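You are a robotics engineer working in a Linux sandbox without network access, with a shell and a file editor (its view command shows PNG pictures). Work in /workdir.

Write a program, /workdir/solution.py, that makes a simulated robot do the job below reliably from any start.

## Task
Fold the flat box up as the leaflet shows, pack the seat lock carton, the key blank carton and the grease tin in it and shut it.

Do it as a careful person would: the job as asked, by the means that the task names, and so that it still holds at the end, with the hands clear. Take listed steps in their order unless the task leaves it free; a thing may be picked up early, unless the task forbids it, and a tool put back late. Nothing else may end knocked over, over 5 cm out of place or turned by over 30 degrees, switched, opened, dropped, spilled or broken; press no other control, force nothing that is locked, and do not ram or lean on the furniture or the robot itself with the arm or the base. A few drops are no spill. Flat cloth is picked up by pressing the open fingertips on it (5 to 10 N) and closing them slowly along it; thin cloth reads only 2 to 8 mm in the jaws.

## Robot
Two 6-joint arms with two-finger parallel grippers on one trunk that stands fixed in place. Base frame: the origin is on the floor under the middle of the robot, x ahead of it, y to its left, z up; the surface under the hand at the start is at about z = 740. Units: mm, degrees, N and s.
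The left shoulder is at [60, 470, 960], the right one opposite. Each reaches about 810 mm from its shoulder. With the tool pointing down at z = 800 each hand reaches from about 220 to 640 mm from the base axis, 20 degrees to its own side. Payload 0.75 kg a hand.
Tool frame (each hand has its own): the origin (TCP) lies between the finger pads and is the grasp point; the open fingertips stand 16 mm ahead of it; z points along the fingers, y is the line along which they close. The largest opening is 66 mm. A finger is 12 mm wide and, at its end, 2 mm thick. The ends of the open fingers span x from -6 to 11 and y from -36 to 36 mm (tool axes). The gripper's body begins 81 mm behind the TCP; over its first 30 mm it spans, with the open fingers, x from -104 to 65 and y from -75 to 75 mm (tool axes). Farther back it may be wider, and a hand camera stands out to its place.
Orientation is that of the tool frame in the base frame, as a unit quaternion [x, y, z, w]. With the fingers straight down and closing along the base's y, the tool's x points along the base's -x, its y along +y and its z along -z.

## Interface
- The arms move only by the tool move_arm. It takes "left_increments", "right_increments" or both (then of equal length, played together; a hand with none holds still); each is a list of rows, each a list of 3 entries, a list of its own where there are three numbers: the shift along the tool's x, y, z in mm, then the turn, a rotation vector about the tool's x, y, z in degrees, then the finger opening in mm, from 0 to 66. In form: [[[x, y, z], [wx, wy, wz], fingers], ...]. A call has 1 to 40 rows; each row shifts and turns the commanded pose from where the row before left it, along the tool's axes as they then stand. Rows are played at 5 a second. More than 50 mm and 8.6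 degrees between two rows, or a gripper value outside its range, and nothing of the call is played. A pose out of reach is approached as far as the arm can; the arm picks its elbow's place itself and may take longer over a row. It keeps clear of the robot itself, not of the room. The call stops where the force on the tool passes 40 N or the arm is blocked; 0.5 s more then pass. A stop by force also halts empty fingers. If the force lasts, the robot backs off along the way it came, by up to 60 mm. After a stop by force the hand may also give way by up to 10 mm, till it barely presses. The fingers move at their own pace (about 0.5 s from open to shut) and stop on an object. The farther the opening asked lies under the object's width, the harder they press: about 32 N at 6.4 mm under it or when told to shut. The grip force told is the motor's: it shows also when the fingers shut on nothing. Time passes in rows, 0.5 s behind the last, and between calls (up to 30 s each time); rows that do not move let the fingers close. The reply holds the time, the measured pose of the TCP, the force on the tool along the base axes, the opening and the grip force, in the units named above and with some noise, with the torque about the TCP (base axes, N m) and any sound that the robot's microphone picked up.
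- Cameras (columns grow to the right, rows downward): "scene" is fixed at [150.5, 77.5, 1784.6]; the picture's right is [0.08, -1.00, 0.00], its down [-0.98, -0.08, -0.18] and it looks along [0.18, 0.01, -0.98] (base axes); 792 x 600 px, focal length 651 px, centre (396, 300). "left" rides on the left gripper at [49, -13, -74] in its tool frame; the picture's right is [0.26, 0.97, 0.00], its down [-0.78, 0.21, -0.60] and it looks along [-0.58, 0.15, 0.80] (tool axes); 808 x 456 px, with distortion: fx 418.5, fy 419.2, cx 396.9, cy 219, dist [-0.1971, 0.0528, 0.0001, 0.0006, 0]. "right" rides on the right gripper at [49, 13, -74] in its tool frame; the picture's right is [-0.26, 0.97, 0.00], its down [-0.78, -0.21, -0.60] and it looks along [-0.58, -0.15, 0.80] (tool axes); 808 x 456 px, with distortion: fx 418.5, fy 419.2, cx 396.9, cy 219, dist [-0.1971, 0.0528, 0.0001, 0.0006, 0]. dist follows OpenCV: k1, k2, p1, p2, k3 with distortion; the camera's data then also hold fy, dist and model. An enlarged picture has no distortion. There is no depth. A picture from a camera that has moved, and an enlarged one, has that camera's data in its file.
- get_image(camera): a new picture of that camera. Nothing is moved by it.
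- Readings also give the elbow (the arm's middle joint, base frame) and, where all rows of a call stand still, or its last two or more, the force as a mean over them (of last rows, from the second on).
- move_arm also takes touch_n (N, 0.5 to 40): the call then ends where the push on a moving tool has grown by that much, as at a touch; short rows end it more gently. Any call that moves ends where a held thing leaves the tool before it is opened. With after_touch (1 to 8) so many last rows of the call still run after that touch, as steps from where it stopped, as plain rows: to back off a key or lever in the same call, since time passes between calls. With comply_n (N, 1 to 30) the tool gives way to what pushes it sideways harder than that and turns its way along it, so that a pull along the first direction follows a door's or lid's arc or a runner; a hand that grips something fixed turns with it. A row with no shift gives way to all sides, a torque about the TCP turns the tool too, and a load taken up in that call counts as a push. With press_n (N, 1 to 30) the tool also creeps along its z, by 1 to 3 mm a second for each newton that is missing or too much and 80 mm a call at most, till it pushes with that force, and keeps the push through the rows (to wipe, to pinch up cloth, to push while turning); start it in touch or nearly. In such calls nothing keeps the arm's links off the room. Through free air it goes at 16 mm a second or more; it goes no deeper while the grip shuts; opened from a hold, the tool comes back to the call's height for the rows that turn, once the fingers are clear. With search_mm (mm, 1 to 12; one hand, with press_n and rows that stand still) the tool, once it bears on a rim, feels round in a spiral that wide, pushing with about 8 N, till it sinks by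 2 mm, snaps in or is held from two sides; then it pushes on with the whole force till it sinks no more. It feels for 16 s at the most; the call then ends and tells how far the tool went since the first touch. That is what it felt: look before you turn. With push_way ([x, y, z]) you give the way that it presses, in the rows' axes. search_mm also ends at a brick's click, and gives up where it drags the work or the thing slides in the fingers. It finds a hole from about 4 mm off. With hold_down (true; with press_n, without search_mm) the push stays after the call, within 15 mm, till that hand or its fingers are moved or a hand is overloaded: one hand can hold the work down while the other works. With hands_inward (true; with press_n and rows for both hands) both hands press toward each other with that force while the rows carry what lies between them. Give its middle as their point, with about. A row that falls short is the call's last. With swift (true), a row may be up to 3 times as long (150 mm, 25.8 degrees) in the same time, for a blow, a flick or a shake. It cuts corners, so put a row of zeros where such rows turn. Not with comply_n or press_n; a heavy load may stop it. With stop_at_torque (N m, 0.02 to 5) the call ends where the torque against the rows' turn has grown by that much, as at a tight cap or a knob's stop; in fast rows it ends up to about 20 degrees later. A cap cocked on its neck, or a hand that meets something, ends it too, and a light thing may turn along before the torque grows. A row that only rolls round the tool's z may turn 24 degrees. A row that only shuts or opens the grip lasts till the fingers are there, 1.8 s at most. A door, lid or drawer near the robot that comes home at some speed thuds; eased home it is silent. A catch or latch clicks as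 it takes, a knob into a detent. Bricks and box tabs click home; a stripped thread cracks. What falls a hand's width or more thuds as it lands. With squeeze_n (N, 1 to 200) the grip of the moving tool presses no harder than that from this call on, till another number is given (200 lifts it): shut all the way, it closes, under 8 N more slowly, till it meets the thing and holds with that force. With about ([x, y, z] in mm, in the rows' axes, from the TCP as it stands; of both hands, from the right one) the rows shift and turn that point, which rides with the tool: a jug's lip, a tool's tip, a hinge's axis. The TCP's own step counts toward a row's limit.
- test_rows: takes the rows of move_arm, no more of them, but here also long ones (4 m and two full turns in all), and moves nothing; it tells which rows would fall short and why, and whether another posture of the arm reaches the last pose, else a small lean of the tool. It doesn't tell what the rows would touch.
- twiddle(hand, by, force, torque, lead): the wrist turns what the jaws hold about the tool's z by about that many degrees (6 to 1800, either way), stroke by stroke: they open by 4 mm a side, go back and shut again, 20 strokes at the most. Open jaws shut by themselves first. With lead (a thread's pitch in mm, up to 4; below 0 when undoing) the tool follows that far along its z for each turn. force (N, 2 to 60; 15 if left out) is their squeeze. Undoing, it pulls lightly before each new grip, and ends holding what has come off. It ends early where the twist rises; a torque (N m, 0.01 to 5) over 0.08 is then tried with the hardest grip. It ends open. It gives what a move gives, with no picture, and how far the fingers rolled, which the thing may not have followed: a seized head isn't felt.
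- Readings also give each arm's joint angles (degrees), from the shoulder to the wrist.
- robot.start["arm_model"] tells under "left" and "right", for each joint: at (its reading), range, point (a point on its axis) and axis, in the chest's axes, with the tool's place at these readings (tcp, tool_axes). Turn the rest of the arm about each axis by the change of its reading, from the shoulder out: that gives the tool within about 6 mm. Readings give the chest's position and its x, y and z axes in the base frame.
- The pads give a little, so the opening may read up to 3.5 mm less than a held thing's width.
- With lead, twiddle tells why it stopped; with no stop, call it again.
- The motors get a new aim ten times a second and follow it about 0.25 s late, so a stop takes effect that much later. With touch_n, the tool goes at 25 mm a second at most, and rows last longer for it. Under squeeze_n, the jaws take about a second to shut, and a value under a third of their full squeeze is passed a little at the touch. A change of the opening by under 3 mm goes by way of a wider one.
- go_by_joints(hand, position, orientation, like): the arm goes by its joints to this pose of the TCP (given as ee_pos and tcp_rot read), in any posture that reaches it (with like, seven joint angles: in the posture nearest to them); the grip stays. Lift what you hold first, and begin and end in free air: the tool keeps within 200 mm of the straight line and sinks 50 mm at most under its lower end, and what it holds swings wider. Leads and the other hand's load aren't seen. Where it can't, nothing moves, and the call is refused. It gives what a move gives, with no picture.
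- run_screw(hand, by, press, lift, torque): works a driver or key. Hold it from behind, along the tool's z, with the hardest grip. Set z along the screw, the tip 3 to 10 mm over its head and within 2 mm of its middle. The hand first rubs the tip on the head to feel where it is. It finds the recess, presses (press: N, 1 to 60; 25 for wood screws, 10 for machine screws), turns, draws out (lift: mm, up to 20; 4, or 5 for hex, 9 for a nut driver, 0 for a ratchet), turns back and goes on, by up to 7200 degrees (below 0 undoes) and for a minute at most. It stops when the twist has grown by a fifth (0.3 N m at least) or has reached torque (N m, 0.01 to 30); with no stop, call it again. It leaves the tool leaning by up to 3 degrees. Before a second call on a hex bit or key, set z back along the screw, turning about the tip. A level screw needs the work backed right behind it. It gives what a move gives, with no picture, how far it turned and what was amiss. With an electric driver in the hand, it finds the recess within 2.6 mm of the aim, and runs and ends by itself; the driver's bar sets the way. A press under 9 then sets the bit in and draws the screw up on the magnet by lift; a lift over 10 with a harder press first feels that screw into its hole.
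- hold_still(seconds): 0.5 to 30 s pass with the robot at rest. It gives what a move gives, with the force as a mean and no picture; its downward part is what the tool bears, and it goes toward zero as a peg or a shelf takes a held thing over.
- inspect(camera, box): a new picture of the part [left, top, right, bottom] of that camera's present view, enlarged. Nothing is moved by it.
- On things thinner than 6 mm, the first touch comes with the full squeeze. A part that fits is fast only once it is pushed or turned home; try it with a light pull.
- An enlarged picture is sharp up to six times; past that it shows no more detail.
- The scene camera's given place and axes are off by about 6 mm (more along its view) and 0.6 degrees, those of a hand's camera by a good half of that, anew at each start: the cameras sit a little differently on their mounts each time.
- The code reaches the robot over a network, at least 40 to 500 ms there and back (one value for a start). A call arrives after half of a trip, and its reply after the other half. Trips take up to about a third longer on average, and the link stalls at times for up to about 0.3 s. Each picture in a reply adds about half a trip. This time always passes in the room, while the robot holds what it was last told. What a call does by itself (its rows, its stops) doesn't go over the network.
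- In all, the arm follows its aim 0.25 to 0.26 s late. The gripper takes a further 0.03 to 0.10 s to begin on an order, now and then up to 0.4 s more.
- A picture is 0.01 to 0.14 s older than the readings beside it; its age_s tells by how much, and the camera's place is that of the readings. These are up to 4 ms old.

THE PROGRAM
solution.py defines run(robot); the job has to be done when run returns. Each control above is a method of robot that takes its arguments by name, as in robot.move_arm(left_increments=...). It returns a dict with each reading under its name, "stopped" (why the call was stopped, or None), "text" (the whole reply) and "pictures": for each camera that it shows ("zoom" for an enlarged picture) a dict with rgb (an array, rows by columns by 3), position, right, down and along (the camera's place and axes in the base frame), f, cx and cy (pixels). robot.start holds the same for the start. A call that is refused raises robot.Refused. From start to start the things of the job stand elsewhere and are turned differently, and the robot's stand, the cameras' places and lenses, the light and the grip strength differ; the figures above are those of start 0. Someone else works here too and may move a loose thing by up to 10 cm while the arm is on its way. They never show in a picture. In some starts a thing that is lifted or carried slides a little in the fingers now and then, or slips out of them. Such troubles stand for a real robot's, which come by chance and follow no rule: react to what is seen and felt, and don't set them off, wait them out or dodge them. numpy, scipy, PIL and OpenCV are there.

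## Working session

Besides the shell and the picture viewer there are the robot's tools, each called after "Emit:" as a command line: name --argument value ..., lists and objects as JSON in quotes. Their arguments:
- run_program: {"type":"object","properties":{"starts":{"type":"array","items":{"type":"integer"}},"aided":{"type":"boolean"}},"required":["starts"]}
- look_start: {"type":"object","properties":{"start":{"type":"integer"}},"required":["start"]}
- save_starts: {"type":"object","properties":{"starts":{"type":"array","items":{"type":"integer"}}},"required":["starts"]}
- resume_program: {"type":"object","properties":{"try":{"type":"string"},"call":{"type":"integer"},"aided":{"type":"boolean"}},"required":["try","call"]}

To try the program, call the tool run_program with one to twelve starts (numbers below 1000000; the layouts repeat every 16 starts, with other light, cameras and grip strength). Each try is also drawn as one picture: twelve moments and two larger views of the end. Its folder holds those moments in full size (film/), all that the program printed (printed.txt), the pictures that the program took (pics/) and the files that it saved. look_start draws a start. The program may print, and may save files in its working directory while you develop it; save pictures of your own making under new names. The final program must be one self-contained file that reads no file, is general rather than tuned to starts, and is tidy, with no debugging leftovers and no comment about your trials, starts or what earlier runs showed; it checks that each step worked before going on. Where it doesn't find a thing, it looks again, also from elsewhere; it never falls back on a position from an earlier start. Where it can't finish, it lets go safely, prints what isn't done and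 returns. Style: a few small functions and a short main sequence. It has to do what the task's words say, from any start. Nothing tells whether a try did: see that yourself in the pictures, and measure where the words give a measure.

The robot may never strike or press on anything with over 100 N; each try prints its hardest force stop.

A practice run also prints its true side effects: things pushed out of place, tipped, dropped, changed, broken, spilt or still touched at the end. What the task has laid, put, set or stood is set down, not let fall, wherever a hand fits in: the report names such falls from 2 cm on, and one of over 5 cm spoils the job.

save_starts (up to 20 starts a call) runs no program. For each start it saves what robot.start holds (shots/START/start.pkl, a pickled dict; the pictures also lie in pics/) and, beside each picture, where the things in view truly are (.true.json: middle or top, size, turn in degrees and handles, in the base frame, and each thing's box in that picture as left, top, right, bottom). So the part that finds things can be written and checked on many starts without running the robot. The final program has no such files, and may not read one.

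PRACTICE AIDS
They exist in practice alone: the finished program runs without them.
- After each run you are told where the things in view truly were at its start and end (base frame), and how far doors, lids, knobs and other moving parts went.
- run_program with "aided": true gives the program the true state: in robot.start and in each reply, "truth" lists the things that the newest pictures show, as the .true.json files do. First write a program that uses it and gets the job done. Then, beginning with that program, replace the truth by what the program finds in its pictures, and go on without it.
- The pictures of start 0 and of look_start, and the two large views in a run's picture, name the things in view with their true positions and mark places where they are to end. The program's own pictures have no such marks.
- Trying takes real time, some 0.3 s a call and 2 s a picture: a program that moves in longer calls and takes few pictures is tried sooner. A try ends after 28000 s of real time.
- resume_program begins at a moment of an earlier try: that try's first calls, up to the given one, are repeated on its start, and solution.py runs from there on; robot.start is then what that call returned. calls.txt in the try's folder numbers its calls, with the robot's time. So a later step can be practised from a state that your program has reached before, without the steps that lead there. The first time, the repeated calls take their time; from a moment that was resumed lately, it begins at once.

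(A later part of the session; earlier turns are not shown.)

```bash
cd /workdir && cat src/d_skills.py src/e_main.py
```

```text
# ------------------------------------------------------------------------------------------------ folding

class Leaf(NamedTuple):
    """A panel that lies on the table, and the hand that lifts it with the inside of its outer finger."""
    end: int
    hinge: np.ndarray
    out: np.ndarray
    length: float
    axes: np.ndarray
    tilts: tuple  # of the finger toward the hinge, with the panel flat and upright
    opening: float = 60
    press: float = 14  # against the edge, for enough friction to lift it

    def point(self, angle, radius):
        return self.hinge + radius * raised(self.out, angle) - CARD / 2 * raised(self.out, angle + 90)

    def finger(self, point, force=ZERO, angle=0):
        axes = turn(np.interp(angle, (40, 90), self.tilts) * np.cross(Z, self.out)) @ self.axes
        return tip(point, axes, np.interp(angle, (40, 90), (self.opening, 25)), np.sign(axes[:, 1] @ self.out), force)

    def edge(self, angle, below=0, press=0, lift=0):
        """The fingertip some way below the panel's edge, pressing toward the hinge and lifting."""
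        point = self.point(angle, self.length) - below * Z if angle < 90 else self.point(angle, self.length - below)
        force = lift * raised(self.out, angle + 90) - press * raised(self.out, angle)
        return self.finger(np.maximum(point, (-np.inf, -np.inf, 0)), force, angle)

    def meeting(self, press):
        """Down onto the table beside the edge, and along the table against it."""
        return [self.finger(self.point(0, self.length + gap), -down * Z - inward * self.out)
                for gap, down, inward in ((6, 0, 0), (6, 4, 0), (3, 4, 2), (0, 4, 4), (0, 3, .6 * press), (0, 3, press))]


def bite(job, leaf, top):
    """Lifts a flat panel by friction on its edge, far enough that it stays a little off the table."""
    start, lift = leaf.point(0, leaf.length + 6), np.clip(215 / leaf.length, 4.5, 5.5)
    for press in (leaf.press, leaf.press + 1.5):
        job.reach(leaf.end, leaf.finger(start + 5 * Z))
        job.work(leaf.end, leaf.meeting(press))
        job.work(leaf.end, [leaf.edge(top * k, 0, press, lift * min(1, 1.8 * k)) for k in (.1, .25, .4, .6, .8, 1)])
        held = job.reading[job.arm(leaf.end).name + "_grip_force"] > 1
        job.work(leaf.end, [leaf.edge(top, 0, press / 2, lift / 2), leaf.edge(top), leaf.edge(top).moved(12 * leaf.out),
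                            leaf.finger(start + 10 * Z), leaf.finger(start + 4 * Z)])
        if held:
            return
    raise Setback("the finger slips off the card's edge")


def overbend(job, leaf, name, limit):
    """Bends a panel up and over to an angle, and lets it spring back."""
    def pushing(angle, share=1):
        known = (8, 16, 25, 45, 55, 70, 90, 100)
        return leaf.edge(angle, np.interp(angle, known, (4, 5, 5, 5, 6, 8, 11, 11)),
                         share * np.interp(angle, known, (8, 8, 7, 5, 3, 1, 0, 0)),
                         share * np.interp(angle, known, (1, 3, 4, 4, 4, 3, 3, 4)))

    begin = job.box[name] - 5
    if begin < 15:
        bite(job, leaf, 40)
        job.work(leaf.end, leaf.meeting(8))
    else:
        job.reach(leaf.end, pushing(begin, 0).moved(8 * leaf.out))
    job.work(leaf.end, [pushing(angle) for angle in (8, 16, 25, 35, 45, 55, 70, 90) if angle > min(begin, 89)])
    job.work(leaf.end, [pushing(angle) for angle in np.linspace(90, limit, 2 + (limit - 90) // 10)] + [pushing(limit, 1.3)])
    job.work(leaf.end, [pushing(angle, 0) for angle in np.linspace(limit, 0.58 * limit - 25, 7)])
    job.shift(leaf.end, 60 * Z)


def hold_down(job, end, x, y, lean=33, force=15):
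    job.hold(end, tip((x, y, CARD), across(-end * lean)), force)
    job.confirm()


def side_leaf(sign, x, y, length, lean):
    """A panel that is hinged along y. The hand leans more on the far side, for reach."""
    return Leaf(LID, np.array([x * sign, y, CARD / 2]), sign * X, length, along(LID, lean + 6 * sign), (5.5, 5.5))


def raise_side(job, name):
    sign = SIDES[name.split()[0]]
    hold_down(job, FRONT, -45 * sign, 5 + 12 * sign, 36)
    overbend(job, side_leaf(sign, 81.5, 15 + 10 * sign, 47, 30), name, 142)


def crease_wing(job, name):
    sign = SIDES[name.split()[0]]
    hold_down(job, FRONT, -35 * sign, 192, 38)
    overbend(job, side_leaf(sign, 76.9, 194, 39.1, 29), name, 176)


def curl(job, end, handle, height, hinge, length, holding, limit):
    """Curls up the strip at one end of the blank. Its crease is too stiff for a bite, so the other hand raises the
    blank by a handle to let a finger in underneath, and then holds it down again just behind the crease."""
    out, axes = end * Y, across(-47 * end)

    def low(beyond):
        return tip((hinge + length + beyond) * out + 5 * Z, axes, 45, end)

    def under(angle, beyond, moment=0):
        inward = raised(out, angle + 90)
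        point = hinge * out + 3 * Z + (length + beyond) * raised(out, angle) - CARD / 2 * inward
        return tip(point, axes, np.interp(angle, (30, 100), (45, 22)), end, moment / (length + beyond) * inward)

    job.reach(end, low(18))
    job.reach(-end, handle)
    job.grip(job.arm(-end), 0, squeeze=12)
    job.move(-end, handle._replace(width=0).moved(height * Z), 9)
    job.work(end, [low(beyond) for beyond in (8, 0, -8, -15)])
    job.move(-end, handle._replace(width=0), 9)
    job.grip(job.arm(-end), 40)
    job.shift(-end, 45 * Z)
    job.hold(-end, tip((hinge - 24) * out + CARD * Z, across(holding * end)), 15)
    job.work(end, [under(*row) for row in ((8, -14, 110), (15, -13, 150), (22, -12, 195), (32, -11, 200), (44, -10, 165))])
    job.work(end, [under(angle, -10, 125) for angle in np.linspace(58, limit, 6)])
    job.work(end, [under(angle, -9) for angle in np.linspace(limit - 11, 0.58 * limit - 21, 5)]
             + [under(0.58 * limit - 23, beyond) for beyond in (3, 16)])


def curl_front(job, name):
    """Curls the wall top and the inner wall up into a hook."""
    curl(job, FRONT, round_side(-1, LID, 30, 10), 36, 116, 51, 45, 119)


def curl_flap(job, name):
    """Creases the flap only so far that its spring will hold the shut lid down."""
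    curl(job, LID, tip((-77, 186, 24), along(FRONT, 30), 50), 30, 244, 38.6, 40, 103)


def turn_ear(job, name):
    """Sweeps an ear inward with the shut fingers. They push low down, so that the ear's side does not give way."""
    out, end = SIDES[name.split()[0]] * X, FRONT if "front" in name else LID
    lean, limit = (22, 174) if job.locked else (25, 166 if end == LID else 140)

    def sweep(angle, force, gap=0):
        side = 90 if job.locked else np.interp(angle, (-20, 0, 40, 90, 140, 166), (70, 72, 82, 76, 69, 63))
        radius = 19 if job.locked else np.interp(angle, (60, 140), (19, 13))
        shy = np.interp(angle, (0, 50), (9, 0)) * ("near" in name)  # of the robot's own platform
        axes, (cos, sin), inward = turn(shy * Y) @ along(end, lean), cos_sin(angle), raised(out, side + 90)
        onward, outside = cos * end * Y + sin * inward, sin * end * Y - cos * inward
        fingers = np.array([(x, y * (1.5 + .456 * back), -back) for back in (0, 48 - radius)
                            for x in (-5 - .4 * back, 5 + .18 * back) for y in (1, -1)]) @ axes.T
        point = (81.5 * out + 65.7 * end * Y + CARD / 2 * Z + radius * raised(out, side)
                 + np.interp(angle, (0, 90, 170), (36, 41, 45)) * onward)
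        point = point + (CARD / 2 + gap - (fingers @ outside).min()) * outside
        return tip(point, axes, force=-force * outside, toward=ZERO)

    if job.locked:
        hold_wall_top(job, 33)
    else:
        hold_down(job, -end, 0, -38 * end, 35)
    begin = job.box[name] - 10
    job.reach(end, sweep(begin - 6, 0, 2))
    job.work(end, [sweep(angle, 1.4) for angle in np.linspace(begin, limit, 2 + int(limit - begin) // 13)]
             + [sweep(limit, 3 if job.locked else 1.4)])
    job.work(end, [sweep(angle, 0, 1) for angle in np.linspace(limit, 0.6 * limit - 27, 6)])
    job.shift(end, 60 * Z)


def hold_wall_top(job, lean, y=-65, force=12):
    job.hold(FRONT, tip((0, y, 50), along(FRONT, lean), 60), force)
    job.confirm()


def on_panel(end, angles, radius, outside=CARD / 2):
    """A point on the outside of a panel in the row at one end of the base, and that panel's inward normal."""
    lengths = (47, 127.8 if end == LID else 6.9)[:len(angles) - 1] + (radius,)
    slopes = np.cumsum(angles)
    inward = raised(end * Y, slopes[-1] + 90)
    reach = sum(length * raised(end * Y, slope) for length, slope in zip(lengths, slopes))
    return np.array([0, 69.15 * end, CARD / 2]) + reach - outside * inward, inward


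def raise_front(job, name):
    """Slips a finger under the hook and swings the front wall up, the other finger passing over it."""
    def outer(y, z, lean=35, forward=0, upward=0, width=66):
        return tip((0, y, z), across(lean), width, -1, (0, forward, upward))

    def under(angle, radius, *rest):
        return outer(*on_panel(FRONT, [angle], radius)[0][1:], *rest)

    hold_down(job, LID, 0, 35)
    beside = min(-135, on_panel(FRONT, [job.box[panel] for panel in ("front", "top", "inner")], 47)[0][1] - 18)
    job.reach(FRONT, outer(beside, 12))
    job.work(FRONT, [outer(max(y, beside), z) for y, z in ((-150, 9), (-140, 6), (-130, 4.5))] + [outer(-122, 4, 35, 1)])
    job.work(FRONT, [under(*row) for row in ((4.5, 50, 35, 4, 1.5), (7, 47, 35, 4, 2.5), (12, 45, 35, 3.5, 3),
                                             (20, 42, 35, 3, 3), (30, 39, 35, 2.5, 3))])
    job.work(FRONT, [under(angle, 37, lean, 3 * cos_sin(angle)[1] + 1, 3 * cos_sin(angle)[0] - 1)
                     for angle, lean in ((42, 32), (54, 29), (66, 26), (78, 24), (90, 24), (102, 24))])
    job.work(FRONT, [under(angle, radius, 22) for angle, radius in ((95, 46), (82, 50), (68, 54), (56, 58))]
             + [outer(*row) for row in ((-110, 60, 22), (-116, 78, 22), (-120, 100, 18), (-124, 125, 18))])


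def hold_sides_upright(job):
    """Lays a finger on each back ear and presses them down and together, which pulls both sides upright."""
    pointing = along(LID, 68)[:, 2]

    def on_ears(near, far, over_near, over_far, press_near, press_far, y=70):
        near, far = min(near, 165 - job.box["near side"]), min(far, 165 - job.box["far side"])  # or a finger runs off
        ears = [81.5 * sign * X + y * Y + 57 * raised(sign * X, angle + 39.7) + (CARD / 2 + over) * Z
                for sign, angle, over in ((-1, near, over_near), (1, far, over_far))]
        span = ears[1] - ears[0]
        closing = unit(span - pointing * (span @ pointing))
        axes = np.stack([np.cross(closing, pointing), closing, pointing], 1)
        return Way(np.mean(ears, 0) - axes @ (17.3, 0, -37), axes, min(66, np.linalg.norm(span) - 50),
                   -(press_near + press_far) * Z, np.average(ears, 0, (press_near + 1e-3, press_far + 1e-3)))

    job.reach(LID, on_ears(66, 86, 10, 28, 0, 0))
    for rows in (((66, 86, 5, 24, 0, 0), (66, 86, 1, 21, 1, 0), (66, 86, 0, 20, 3, 0)),
                 ((71, 81, 0, 18, 3, 0), (76, 76, 0, 15, 3, 0), (81, 71, 0, 13, 3, 0), (86, 65, 0, 11, 3, 0)),
                 ((86, 65, 0, 6, 3, 0), (86, 65, 0, 2, 3, 0), (86, 65, 0, 0, 3, 1), (86, 65, 0, 0, 3, 3)),
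                 [(86, far, 0, 0, 3, 3, 69) for far in (71, 76, 81, 86)],
                 [(angle, angle, 0, 0, 3, 3, 68) for angle in (90, 94, 97)]):
        job.work(LID, [on_ears(*row) for row in rows])
    job.keep_holding(LID)
    job.confirm({f"{side} {part}": 88 for side in SIDES for part in ("side", "front ear")})
    if min(job.box[side + " side"] for side in SIDES) < 79:
        raise Setback("a side has not come upright")


def lock_front(job, name):
    """Rolls the hook over the front ears and pinches the double wall till its tabs click into the base."""
    def pinch(point, lean):
        """The opening at which the outer finger just touches the top of the upright front wall."""
        corner = across(lean).T @ (np.array([0, -70.5, 48.5]) - point)
        return 0.096 * min(0, corner[2]) - corner[1]

    def roll(front, curl, radius, lean, gap, force):
        top = min(0.8 * curl, 90)
        point, inward = on_panel(FRONT, (front, top, curl - top), radius)
        wall, normal = on_panel(FRONT, [front], 0)
        width = max((point - wall) @ normal / cos_sin(front + lean - 90)[0], pinch(point, lean) if lean < 5 else 0)
        return tip(point, across(lean), min(width + gap, 52), 1, force * inward)

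    def lift(front, lean, width):
        point, inward = on_panel(FRONT, [front], 40)
        return tip(point, across(lean), width, -1, (front - 30) / 20 * inward)

    def press(y, z, lean, gap, force):
        return tip((0, y, z), across(lean), pinch((0, y, z), lean) + gap, 1, -force * Z)

    if job.box["front"] < 35:
        raise_front(job, name)
        job.release()
        job.look({"front": 47})
    hold_sides_upright(job)
    if job.box["top"] + job.box["inner"] < 90:
        job.reach(FRONT, tip((0, -130, 68), across(25), 52, 1))
        ways = [tip((0, -115, 69), across(25), 52, 1)] + [roll(*row) for row in (
            (42, 55, 31, 25, 30, 0), (49, 62, 31, 25, 20, 1), (56, 68, 31, 25, 15, 1.5), (63, 74, 32, 25, 10, 2),
            (70, 79, 32, 24, 6, 2.5), (76, 84, 33, 20, 4, 3), (82, 92, 33, 14, 3, 3))]
    else:  # a hook that has sprung open again is too low to push on, so the outer finger lifts the wall itself
        job.reach(FRONT, lift(47, 45, 62).moved(-35 * Y))
        ways = [lift(47, 45, 62).moved(-15 * Y)] + [lift(*row) for row in (
            (47, 45, 60), (55, 45, 56), (63, 40, 52), (71, 31, 48), (79, 19, 46), (86, 10, 44))]
    job.box = job.box.changed({"top": 50, "inner": 52})
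    job.work(FRONT, ways + [roll(88, 100, 33, 8, 2, 3)])
    arm = job.arm(FRONT)
    for ways in ([roll(90, 112, 33, 3, 0, 3), roll(90, 125, 33, -2, -1, 3)],
                 [press(-39, 26, -4, -1, 5), press(-43, 22, -6, -1, 7), press(-46, 18, -6, -1, 8)],
                 [press(-46, 12, -6, -1, 10), press(-46, 7, -6, -1, 12), press(-46, CARD, -6, -1, 12)],
                 [press(-49, CARD, -6, -1, 6), press(-52, CARD, -6, -1, 4)],
                 [press(-55, CARD, -6, -2, 4), press(-58, CARD, -6, -3, 4)],
                 [press(-63, CARD, -6, -4, 4)] * 2, [press(-60, CARD, -6, 0, 4)] * 3, [press(-56, CARD, -6, 1, 4)] * 3):
        job.play({arm: [job.box.world(way) for way in ways]})
    job.play({arm: [arm.way.moved(ZERO)._replace(width=30)] * 3})
    job.shift(FRONT, 70 * Z)


def seat_tabs(job, name):
    """Strokes down the double wall in a tightening pinch, so that the tabs are pressed down as they pass their slots."""
    def astride(share, width=11, down=12):
        return tip((0, -65.7, 32 - 22 * share), across(-13 * share), width, force=-down * share * Z)

    job.reach(FRONT, astride(0, 32))
    job.work(FRONT, [astride(0, 20)] + [astride(share) for share in np.linspace(0, 1, 16)])
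    job.work(FRONT, [astride(1, 11, 4), astride(1, 32, 0), astride(0.5, 32, 0)])
    job.shift(FRONT, 70 * Z)


def raise_back(job, name):
    """Pulls the lid up by its flap, so that the card creases at the foot of the back wall and not at the lid."""
    def at_flap(back, flap, width=0, pull=0, radius=26):
        lid = min(0.3 * back, 5)
        force = pull * raised(Y, back) + min(pull, 1) * raised(Y, back + 90)
        return tip(on_panel(LID, (back, lid, flap), radius, 0)[0], across(back + lid + flap - 90), width, 0, force, inset=8)

    hold_down(job, FRONT, 0, 15, 19, 11)
    back, flap = job.box["back"], max(job.box["flap"], 48)
    job.reach(LID, at_flap(back, flap, 30, radius=62))
    job.move(LID, at_flap(back, flap, 30), 12)
    job.grip(job.arm(LID), 0)
    job.work(LID, [at_flap(angle, np.interp(angle, (38, 54, 70), (flap, 40, 28)), pull=1.5)
                   for angle in (3, 8, 14, 22, 30, 38, 46, 54, 62, 70) if angle > back])
    job.work(LID, [at_flap(*angles) for angles in ((62, 36), (54, 44), (46, 52), (38, 52), (32, 50))])
    job.grip(job.arm(LID), 25)
    job.move(LID, at_flap(32, 50, 25, radius=75))


def swing_lid(job):
    """Pushes the lid up from behind till the back wall stands, and on till the wings have entered."""
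    def behind(back, lid, radius, gap, lean, force):
        point, inward = on_panel(LID, (back, lid), radius, gap)
        return tip(point, along(LID, lean), force=force * inward, toward=inward)

    back, lid = job.box["back"], job.box["lid"]
    job.reach(LID, behind(back - 2, lid, 175, 8, 65, 0))
    rows = ((28, 2, 112, 4, 65, .3), (38, 3, 110, 2, 65, .5), (48, 4, 108, 1.4, 65, .7), (58, 5, 106, 1.4, 62, .8),
            (68, 6, 102, 1.4, 59, 1), (78, 7, 102, 1.4, 56, 1), (86, 8, 102, 1.4, 53, 1), (91, 12, 102, 1.4, 50, 1),
            (90, 22, 102, 1.4, 48, 1), (90, 32, 102, 1.4, 48, 1), (89, 42, 96, 1.4, 48, 1), (89, 49, 93, 1.4, 49, 1))
    job.work(LID, [behind(back - 4, lid, radius, 8, 65, 0) for radius in (150, 115)]
             + [behind(*row) for row in rows if row[0] + row[1] > back + lid] + [behind(89, 55, 90, 1.4, 50, 1)])


def tuck_flap(job):
    """Folds the flap in with one finger and presses the lid home with the other, the back wall propped."""
    def straddle(slope, flap, radius, lean, back=85, gap=CARD / 2, share=1, down=0):
        point, inward = on_panel(LID, (back, slope - back, flap), radius, gap)
        cos, sin = cos_sin(flap)
        folding = share * 120 * np.clip((flap - 42) / 48, 0, 1) / radius  # from the creases' moments, 120 N mm
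        lowering = share * (120 - folding * (radius + 128 * cos)) / (128 * sin)
        force = folding * inward + lowering * raised(Y, slope + flap) - down * Z
        return tip(point, across(lean), 31, -1, force, inset=1)

    def on_lid(slope, lean, down, forward=0, width=48, gap=CARD / 2):
        return tip(on_panel(LID, (86, slope - 86), 104, gap)[0], across(lean), width, 1, (0, forward, -down))

    def prop(y, z, force=ZERO):
        return tip((0, y, z), along(LID, 45), 50, force=force, toward=-Y)

    def together(ways):
        job.play({job.arm(FRONT): [job.box.world(way) for way in ways],
                  job.arm(LID): [job.box.world(prop(72, 36, -way.force * [.7, .7, 0])) for way in ways]})

    job.holder = None
    job.shift(FRONT, 25 * Z - 45 * Y)
    job.move(FRONT, straddle(144, 41, 28, 40, 89, 24).moved(-35 * Y))
    job.move(FRONT, straddle(144, 41, 28, 40, 89, 13))
    job.work(FRONT, [straddle(144, 41, 28, 40, 89, 6, 0), straddle(144, 44, 28, 40, 89, share=.3),
                     straddle(145, 50, 28, 40, 88, share=.6), straddle(146, 57, 28, 40, 86)])
    job.shift(LID, 25 * Y + 20 * Z)
    for y, z in ((95, 85), (82, 40), (73, 36)):
        job.move(LID, prop(y, z))
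    together([straddle(146, *row) for row in ((67, 27, 35), (77, 26, 30), (87, 25, 25), (97, 24, 22), (106, 24, 20))])
    together([straddle(slope, flap, 24, lean, down=.5) for slope, flap, lean in ((151, 106, 24), (156, 106, 29), (160, 105, 33))])
    together([straddle(164, 103, 24, 37, down=.8), straddle(168, 100, 24, 40, down=.8)])
    together([on_lid(168, 32, 2, 3, 33), on_lid(168, 24, 2, 1.5, 37), on_lid(168, 15, 2, 0, 42), on_lid(168, 6, 2)])
    together([on_lid(172, 3, 3), on_lid(176, 0, 4), on_lid(179, 0, 5), on_lid(180, 0, 5)])
    together([on_lid(180, 0, 2), on_lid(179, 0, 0), on_lid(179, 0, 0, gap=10), on_lid(179, 0, 0, gap=40)])
    job.shift(LID, 30 * Y + 40 * Z)


def shut_lid(job, name):
    hold_wall_top(job, 45)
    swing_lid(job)
    tuck_flap(job)


# ------------------------------------------------------------------------------------------------ the job

class Fold(NamedTuple):
    """An action, where the box lies for it, the angle that a panel must keep after it, and the angles expected."""
    action: object
    y: float
    panel: str
    least: float
    expected: dict


def each_side(action, y, part, least, expected):
    return [Fold(action, y, f"{side} {part}", least, {f"{side} {part}": expected}) for side in SIDES]


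WALLS = [*(f"{side} {part}" for part in ("side", "front ear") for side in SIDES), "front", "top", "inner"]
BACK_EARS = [f"{side} back ear" for side in SIDES]
TRAY_FOLDS = [*each_side(raise_side, TRAY_Y, "side", 65, 70),
              *each_side(turn_ear, TRAY_Y, "back ear", 75, 86),
              *each_side(turn_ear, TRAY_Y, "front ear", 55, 70),
              Fold(curl_front, TRAY_Y, "top", 42, {"top": 60}),
              Fold(raise_front, TRAY_Y, "front", 38, {"front": 47})]
LOCKING = Fold(lock_front, TRAY_Y, "front", 83, dict.fromkeys(WALLS, 90))
SEATING = Fold(seat_tabs, TRAY_Y, "front", 83, dict.fromkeys(WALLS[:4], 76) | dict.fromkeys(WALLS[4:], 50))
LID_FOLDS = [*each_side(turn_ear, TRAY_Y, "back ear", 80, 90),
             *each_side(crease_wing, LID_Y, "wing", 80, 92),
             Fold(curl_flap, LID_Y, "flap", 30, {"flap": 44}),
             Fold(raise_back, PACK_Y, "back", 15, {"back": 24})]
SHUTTING = Fold(shut_lid, LID_Y, "lid", 80, {"back": 88, "lid": 90, "flap": 88})
PLACES = {"seat lock carton": (0, 37, 0), "key blank carton": (34, -19, 0), "grease tin": (-33, -17, 90)}  # x, y, yaw


def attempt(job, step, slack):
    """Carries out an action with the box in its place, and looks at what has come of it."""
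    try:
        bring(job, step.y, slack)
        step.action(job, step.panel)
        job.release()
    except Setback as setback:
        print(f"Folding the {step.panel}: {setback}")
        job.withdraw()
    job.look(step.expected)


def fold(job, step):
    """Repeats an action till the pictures show its panel folded far enough."""
    for share in (1, 0.7, 0.7, 0.7, 0.7):
        if job.box[step.panel] < step.least:
            attempt(job, step, share * SLACK)
    if job.box[step.panel] < step.least:
        raise Unfinished(f"the {step.panel} does not stay folded")


def lock(job):
    """Works on the front wall till both its tabs have clicked home. They then hold it and the sides square."""
    for _ in range(7):
        if job.clicks < 2 and job.box["front"] < LOCKING.least:
            attempt(job, LOCKING, SLACK)
        elif job.clicks < 2:
            attempt(job, SEATING, 3 * SLACK)
    if job.clicks < 2:
        raise Unfinished("the tabs do not click into their slots")
    job.locked = set(WALLS)
    job.box = job.box.changed(dict.fromkeys(WALLS, 90.0) | {ear: min(job.box[ear], 75.0) for ear in BACK_EARS})


def packed_place(job, item):
    x, y, yaw = PLACES[item.name]
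    return item._replace(place=job.box.origin + job.box.axes @ (x, y, CARD), yaw=job.box["yaw"] + yaw)


def pack(job):
    """Sets the items on their places in the box, one by one, till all are seen to lie there."""
    for _ in range(12):
        try:
            bring(job, PACK_Y, 0.7 * SLACK)
            goods = search(job, ITEMS)
            job.look()
            job.packed -= {item.name for item in goods if np.linalg.norm(item.place - packed_place(job, item).place) > 15}
            waiting = [item for item in goods if item.name not in job.packed]
            if not waiting:
                return
            item, goals = waiting[0], [packed_place(job, waiting[0])]
            if plan_transfer(job, item, goals):
                transfer(job, item, goals)
                job.packed.add(item.name)
            else:
                transfer(job, item, free_spots(job, next(job.survey()).from_above(), item, PACK_Y))
        except Setback as setback:
            print(f"Packing: {setback}")
            job.withdraw()
    raise Unfinished("the goods do not go into the box")


def run(robot):
    job = Job(robot)
    try:
        calibrate(job)
        make_room(job, TRAY_Y)
        for step in TRAY_FOLDS:
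            fold(job, step)
        lock(job)
        for step in LID_FOLDS:
            fold(job, step)
        pack(job)
        fold(job, SHUTTING)
        job.park()
        print("The box is folded, packed and shut.")
    except (Unfinished, Setback, robot.Refused) as reason:
        job.withdraw()
        missing = [f"the {item.name} is not packed" for item in ITEMS if item.name not in job.packed]
        print(f"Not done ({reason}):", ", ".join(["the box is not folded"] * (not job.locked) + missing
                                                 + ["the lid is not shut"]))
```

```bash
cd /workdir && cp -r src src_071 && ./build dev check && ./build dev && wc solution.py && cat src/z_dev.py
```

```text
 1719 10721 88113 solution.py


# ================================================================ development wrapper
import pickle, base64, time, traceback
np.set_printoptions(precision=1, suppress=True, linewidth=220)
SHORT={'flat box':'box','flat box inner wall':'inner','flat box wall top':'top','flat box front wall':'front','flat box back wall':'back','flat box lid':'lid','flat box lid flap':'flap'}
DEV=dict(track=[],calls=0,log={},snaps={},job=None,T=None,brief=[],peek=False,stop=None)
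LOG=[]
def say(*a): LOG.append(' '.join(map(str,a)))
def true_box(truth,lid):
    T={t['name']:t for t in truth}
    if 'flat box' not in T: return None
    flip=abs((T['flat box']['yaw']+180)%360-180)>90
    names=dict(SHORT)
    for a,n in (('left','far' if flip else 'near'),('right','near' if flip else 'far')):
        for k,v in (('side','side'),('front ear','front ear'),('back ear','back ear'),('lid wing','wing')): names[f'flat box {a} {k}']=n+' '+v
    T={names.get(k,k):t for k,t in T.items()}; l=-1 if flip else 1
    P={'front':(0,-69.1),'back':(0,69.2),'far side':(81.5,0),'near side':(-81.5,0)}
    if abs(T.get('back',{}).get('now',9))<3: P['lid']=(0,116.2)
    if abs(T.get('front',{}).get('now',9))<3: P['top']=(0,-116); P['inner']=(0,-122.9)
    A=[(0,0)];Q=[T['box']['centre'][:2]]
    for k,v in P.items():
        if k in T: A.append((v[0],v[1]*l)); Q.append(T[k]['pivot'][:2])
    A=np.array(A,float)@[1,1j]; Q=np.array(Q,float)@[1,1j]
    z=((Q-Q.mean())*np.conj(A-A.mean())).sum()+3000*np.exp(1j*np.radians(T['box']['yaw']+180*flip)); z/=abs(z); c=Q.mean()-z*A.mean()
    return dict(x=c.real,y=c.imag,yaw=np.degrees(np.angle(z)),tilt=T['box'].get('tilt',0),**{k:t['now'] for k,t in T.items() if 'now' in t and k in PANELS})
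def abbr(k): return ''.join(w[0] for w in k.split()).upper() if ' ' in k else k
def show(t,box=None):
    if not t: return 'no truth'
    s=f"({t['x']:.0f},{t['y']:.0f},{t['yaw']:.1f})"+(f" tilt{t['tilt']:.0f}" if t['tilt']>1 else '')
    if box: s+=f" err({box['x']-t['x']:.1f},{box['y']-t['y']:.1f},{box['yaw']-t['yaw']:.1f})"
    return s+' '+' '.join(f"{abbr(k)}{t[k]:.0f}"+(f"/{box[k]:.0f}" if box and abs(box[k]-t[k])>2.5 else '') for k in PANELS if k in t and (abs(t[k])>1.5 or (box and box[k]>2)))
class Proxy:
    def __init__(s,robot): s.r=robot; s.start=robot.start; s.Refused=robot.Refused
    def __getattr__(s,name):
        if name.startswith('_'): raise AttributeError(name)
        def call(**kw):
            r=getattr(s.r,name)(**kw); DEV['calls']+=1; DEV['clock']=r.get('clock') or DEV.get('clock')
            if r.get('pictures'):
                DEV['log'][DEV['calls']]={k:({c:{a:b for a,b in p.items() if a!='rgb'} for c,p in v.items()} if k=='pictures' else v) for k,v in r.items()}; DEV['log'][DEV['calls']]['reading']={k:v for k,v in DEV['job'].reading.items() if k not in ('pictures','truth','text')}
                if 'truth' in r and ('zoom' in r['pictures'] or 'scene' in r['pictures']): DEV['T']=true_box(r['truth'],1) or DEV['T']
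            if name=='move_arm':
                DEV['track'].append((DEV['calls'],list(kw),DEV.get('act'),[(a.joints,a.heading,a.bias,a.inverse(*a.commanded),a.inverse(*a.read(r)),a.way.force,r[a.name+'_wrist_force'],a.unsure) for a in DEV['job'].arms]))
                for l in r['text'].split('\n'):
                    if not l.startswith(('left_','right_','clock','chest','left joints','right joints','stops so far')) and l.strip(): say('  NOTE',DEV['calls'],l[:200])
            return r
        return call
def wrap(owner,name,before=None,after=None):
    f=getattr(owner,name) if owner else globals()[name]
    def g(*a,**k):
        if before: before(*a,**k)
        r=f(*a,**k)
        if after: after(r,*a,**k)
        return r
    g.__name__=name
    setattr(owner,name,g) if owner else globals().__setitem__(name,g)
def state(job):
    return dict(arms=[{k:(tuple(v) if k=='way' else v) for k,v in a.__dict__.items()} for a in job.arms],stand=job.stand.error,scene=(job.scene[0].shape,tuple(job.scene[1])),
                box=job.box and (job.box.lid,job.box.state),locked=job.locked,packed=set(job.packed),holder=job.holder and job.holder.name,hold_way=job.hold_way and tuple(job.hold_way),calls=DEV['calls'],
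                extra={k:v for k,v in job.__dict__.items() if k not in ('arms','stand','scene','box','locked','packed','holder','hold_way','robot','reading')})
def snap(job,tag):
    DEV['snaps'][DEV['calls'],tag]=pickle.dumps(state(job))
def restore(job,s):
    for a,d in zip(job.arms,s['arms']): a.__dict__.update(d); a.way=Way(*d['way']); a.opening=d.get('opening',a.way.width)
    job.clicks=2*bool(s['locked'])
    job.stand.error=s['stand']; job.scene=(np.zeros(s['scene'][0],np.uint8),Camera(*s['scene'][1])); job.box=s['box'] and Box(*s['box']); job.locked=s['locked']; job.packed=set(s['packed'])
    job.holder=next((a for a in job.arms if a.name==s['holder']),None); job.hold_way=s['hold_way'] and Way(*s['hold_way']); DEV['calls']=s['calls']; job.__dict__.update(s['extra'])
_init=Job.__init__
def init(job,robot):
    if RESUME: robot.start=dict(robot.start,pictures={'scene':dict(rgb=None,f=1,cx=0,cy=0,position=[0,0,0],right=X,down=Y,along=Z)})
    _init(job,robot); DEV['job']=job
    if RESUME:
        S=[(t,pickle.loads(base64.b64decode(b))) for t,b in RESUME]
        restore(job,min(S,key=lambda ts:abs(ts[0]-robot.start['clock'])+sum(abs(d['joints']-a.joints).sum() for d,a in zip(ts[1]['arms'],job.arms)))[1])
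        DEV['resumed']=DEV['calls']
        if job.locked: TRAY_FOLDS.clear()
        DEV['skip']=True
Job.__init__=init
if RESUME: calibrate=lambda job:None
_room=make_room
def make_room(job,y):
    if not DEV.pop('skip',False): say('  room',DEV['calls']); _room(job,y)
_print=print
def print(*a,**k): say('PRINT',DEV['calls'],*a); _print(DEV['calls'],*a,**k)
def looked(r,job,*a,**k):
    DEV['last']=show(DEV['T'],job.box) if DEV['T'] else show(dict(job.box.state,tilt=0)); say('  look',DEV['calls'],'hold' if job.holder else '',DEV['last'])
wrap(Job,'look',lambda job,expected=None,**k:DEV['log'].__setitem__(('look',DEV['calls']),(state(job),expected)),looked)
def begin(job,step=None):
    name=step.panel if step else 'goods'; DEV['t0']=DEV['calls']; DEV['act']=getattr(step,'action',pack).__name__; DEV['tries']=0
    if DEV["stop"] and (job.locked if DEV["stop"]==("locked",) else DEV["stop"]==(getattr(step,"action",pack).__name__,name)[:len(DEV["stop"])]): raise Unfinished("dev stop")
    say('==',DEV['calls'],getattr(step,'action',pack).__name__,name)
def done(r,job,step=None):
    if DEV['calls']>DEV['t0']:
        k=step.panel if isinstance(step,Fold) else None; T=DEV['T'] or {}
        DEV['brief'].append((f"{abbr(k)}={T.get(k,-1):.0f}/{job.box[k]:.0f}" if k else 'packed')+(f"+{T.get('inner',-1):.0f}" if k=='top' else '')+(f"x{DEV['tries']}" if DEV['tries']>1 else ''))
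wrap(None,'fold',begin,done); wrap(None,'pack',begin,done)
def brought(job,y,*a): snap(job,'bring'); DEV['tries']+=1; say('  bring',DEV['calls'])
wrap(None,'bring',brought)
def calibrated(r,job):
    say('cal',DEV['calls'],show(DEV['T'],job.box))
    for m in (job.stand,*job.arms): say(m.name,m.error)
wrap(None,'calibrate',None,calibrated)
for _n in ('slide','drag'): wrap(None,_n,lambda job,*a,_n=_n:(say('  '+_n,DEV['calls'],job.box.origin[:2],round(job.box['yaw']),*([a[0].name] if _n=='drag' else [])),DEV['brief'].append(_n)))
wrap(None,'lock',lambda job:DEV.update(act='lock'),lambda r,job:DEV['brief'].append(f"clicks{job.clicks}:{(DEV['T'] or {}).get('top',-1):.0f}+{(DEV['T'] or {}).get('inner',-1):.0f}"))
wrap(None,'transfer',lambda job,item,goals:say('  transfer',DEV['calls'],item.name,item.place,round(item.yaw),'->',[g.place for g in goals]),lambda r,job,item,goals:DEV['brief'].append(item.name[:4]))
wrap(Leaf,'meeting',lambda leaf,press:press>leaf.press and (say('  slip',DEV['calls']),DEV['brief'].append('slip')))
wrap(Job,'withdraw',lambda job:DEV['brief'].append('SETBACK@%d'%DEV['calls']))
def worked(r,job,paths,carrying=False):
    if any(np.any(w.force) for ways in paths.values() for w in ways) and DEV['peek'] and (DEV['peek'] is True or DEV.get('act') in DEV['peek']):
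        rd=job.reading; o=''
        for arm in paths:
            p=arm.true_pose(arm.inverse(*arm.read(rd)),arm.error)[0]; o+=f" {arm.name[0]} e{p-arm.way.place} F{np.round(rd[arm.name+'_wrist_force'])} w{rd[arm.name+'_width']:.0f}/{rd[arm.name+'_grip_force']:.0f}"
        job.close_up(); say('     ',DEV['calls'],o,'|',show(DEV['T']))
def hands(job,paths,carrying=False):
    n=max(len(v) for v in paths.values())
    for i in range(n):
        w=[paths[a][min(i,len(paths[a])-1)] if a in paths else a.way for a in job.arms]
        if np.linalg.norm(w[0].place-w[1].place)<260:
            g=handsep(w[0][:3],w[1][:3])
            if g[0]<4: say('  NEAR',DEV['calls'],g); DEV['brief'].append(f'NEAR{g[0]:.0f}'); break
wrap(Rig,'play',hands if CHECK else None,worked)
_run=run
def run(robot):
    DEV.update(OPTIONS)
    try: globals().get('experiment',_run)(Proxy(robot))
    except Exception: traceback.print_exc(file=__import__('sys').stdout)
    finally:
        if not OFFLINE: pickle.dump(dict(log=DEV['log'],snaps=DEV['snaps'],track=DEV['track']),open('dev.pkl','wb'))
        if not OFFLINE: open('log.txt','w').write('\n'.join(LOG))
        _print('BRIEF',DEV['calls'],f'cpu{time.process_time():.0f}',DEV.get('clock'),' '.join(DEV['brief']),'|',DEV.get('last'))
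```

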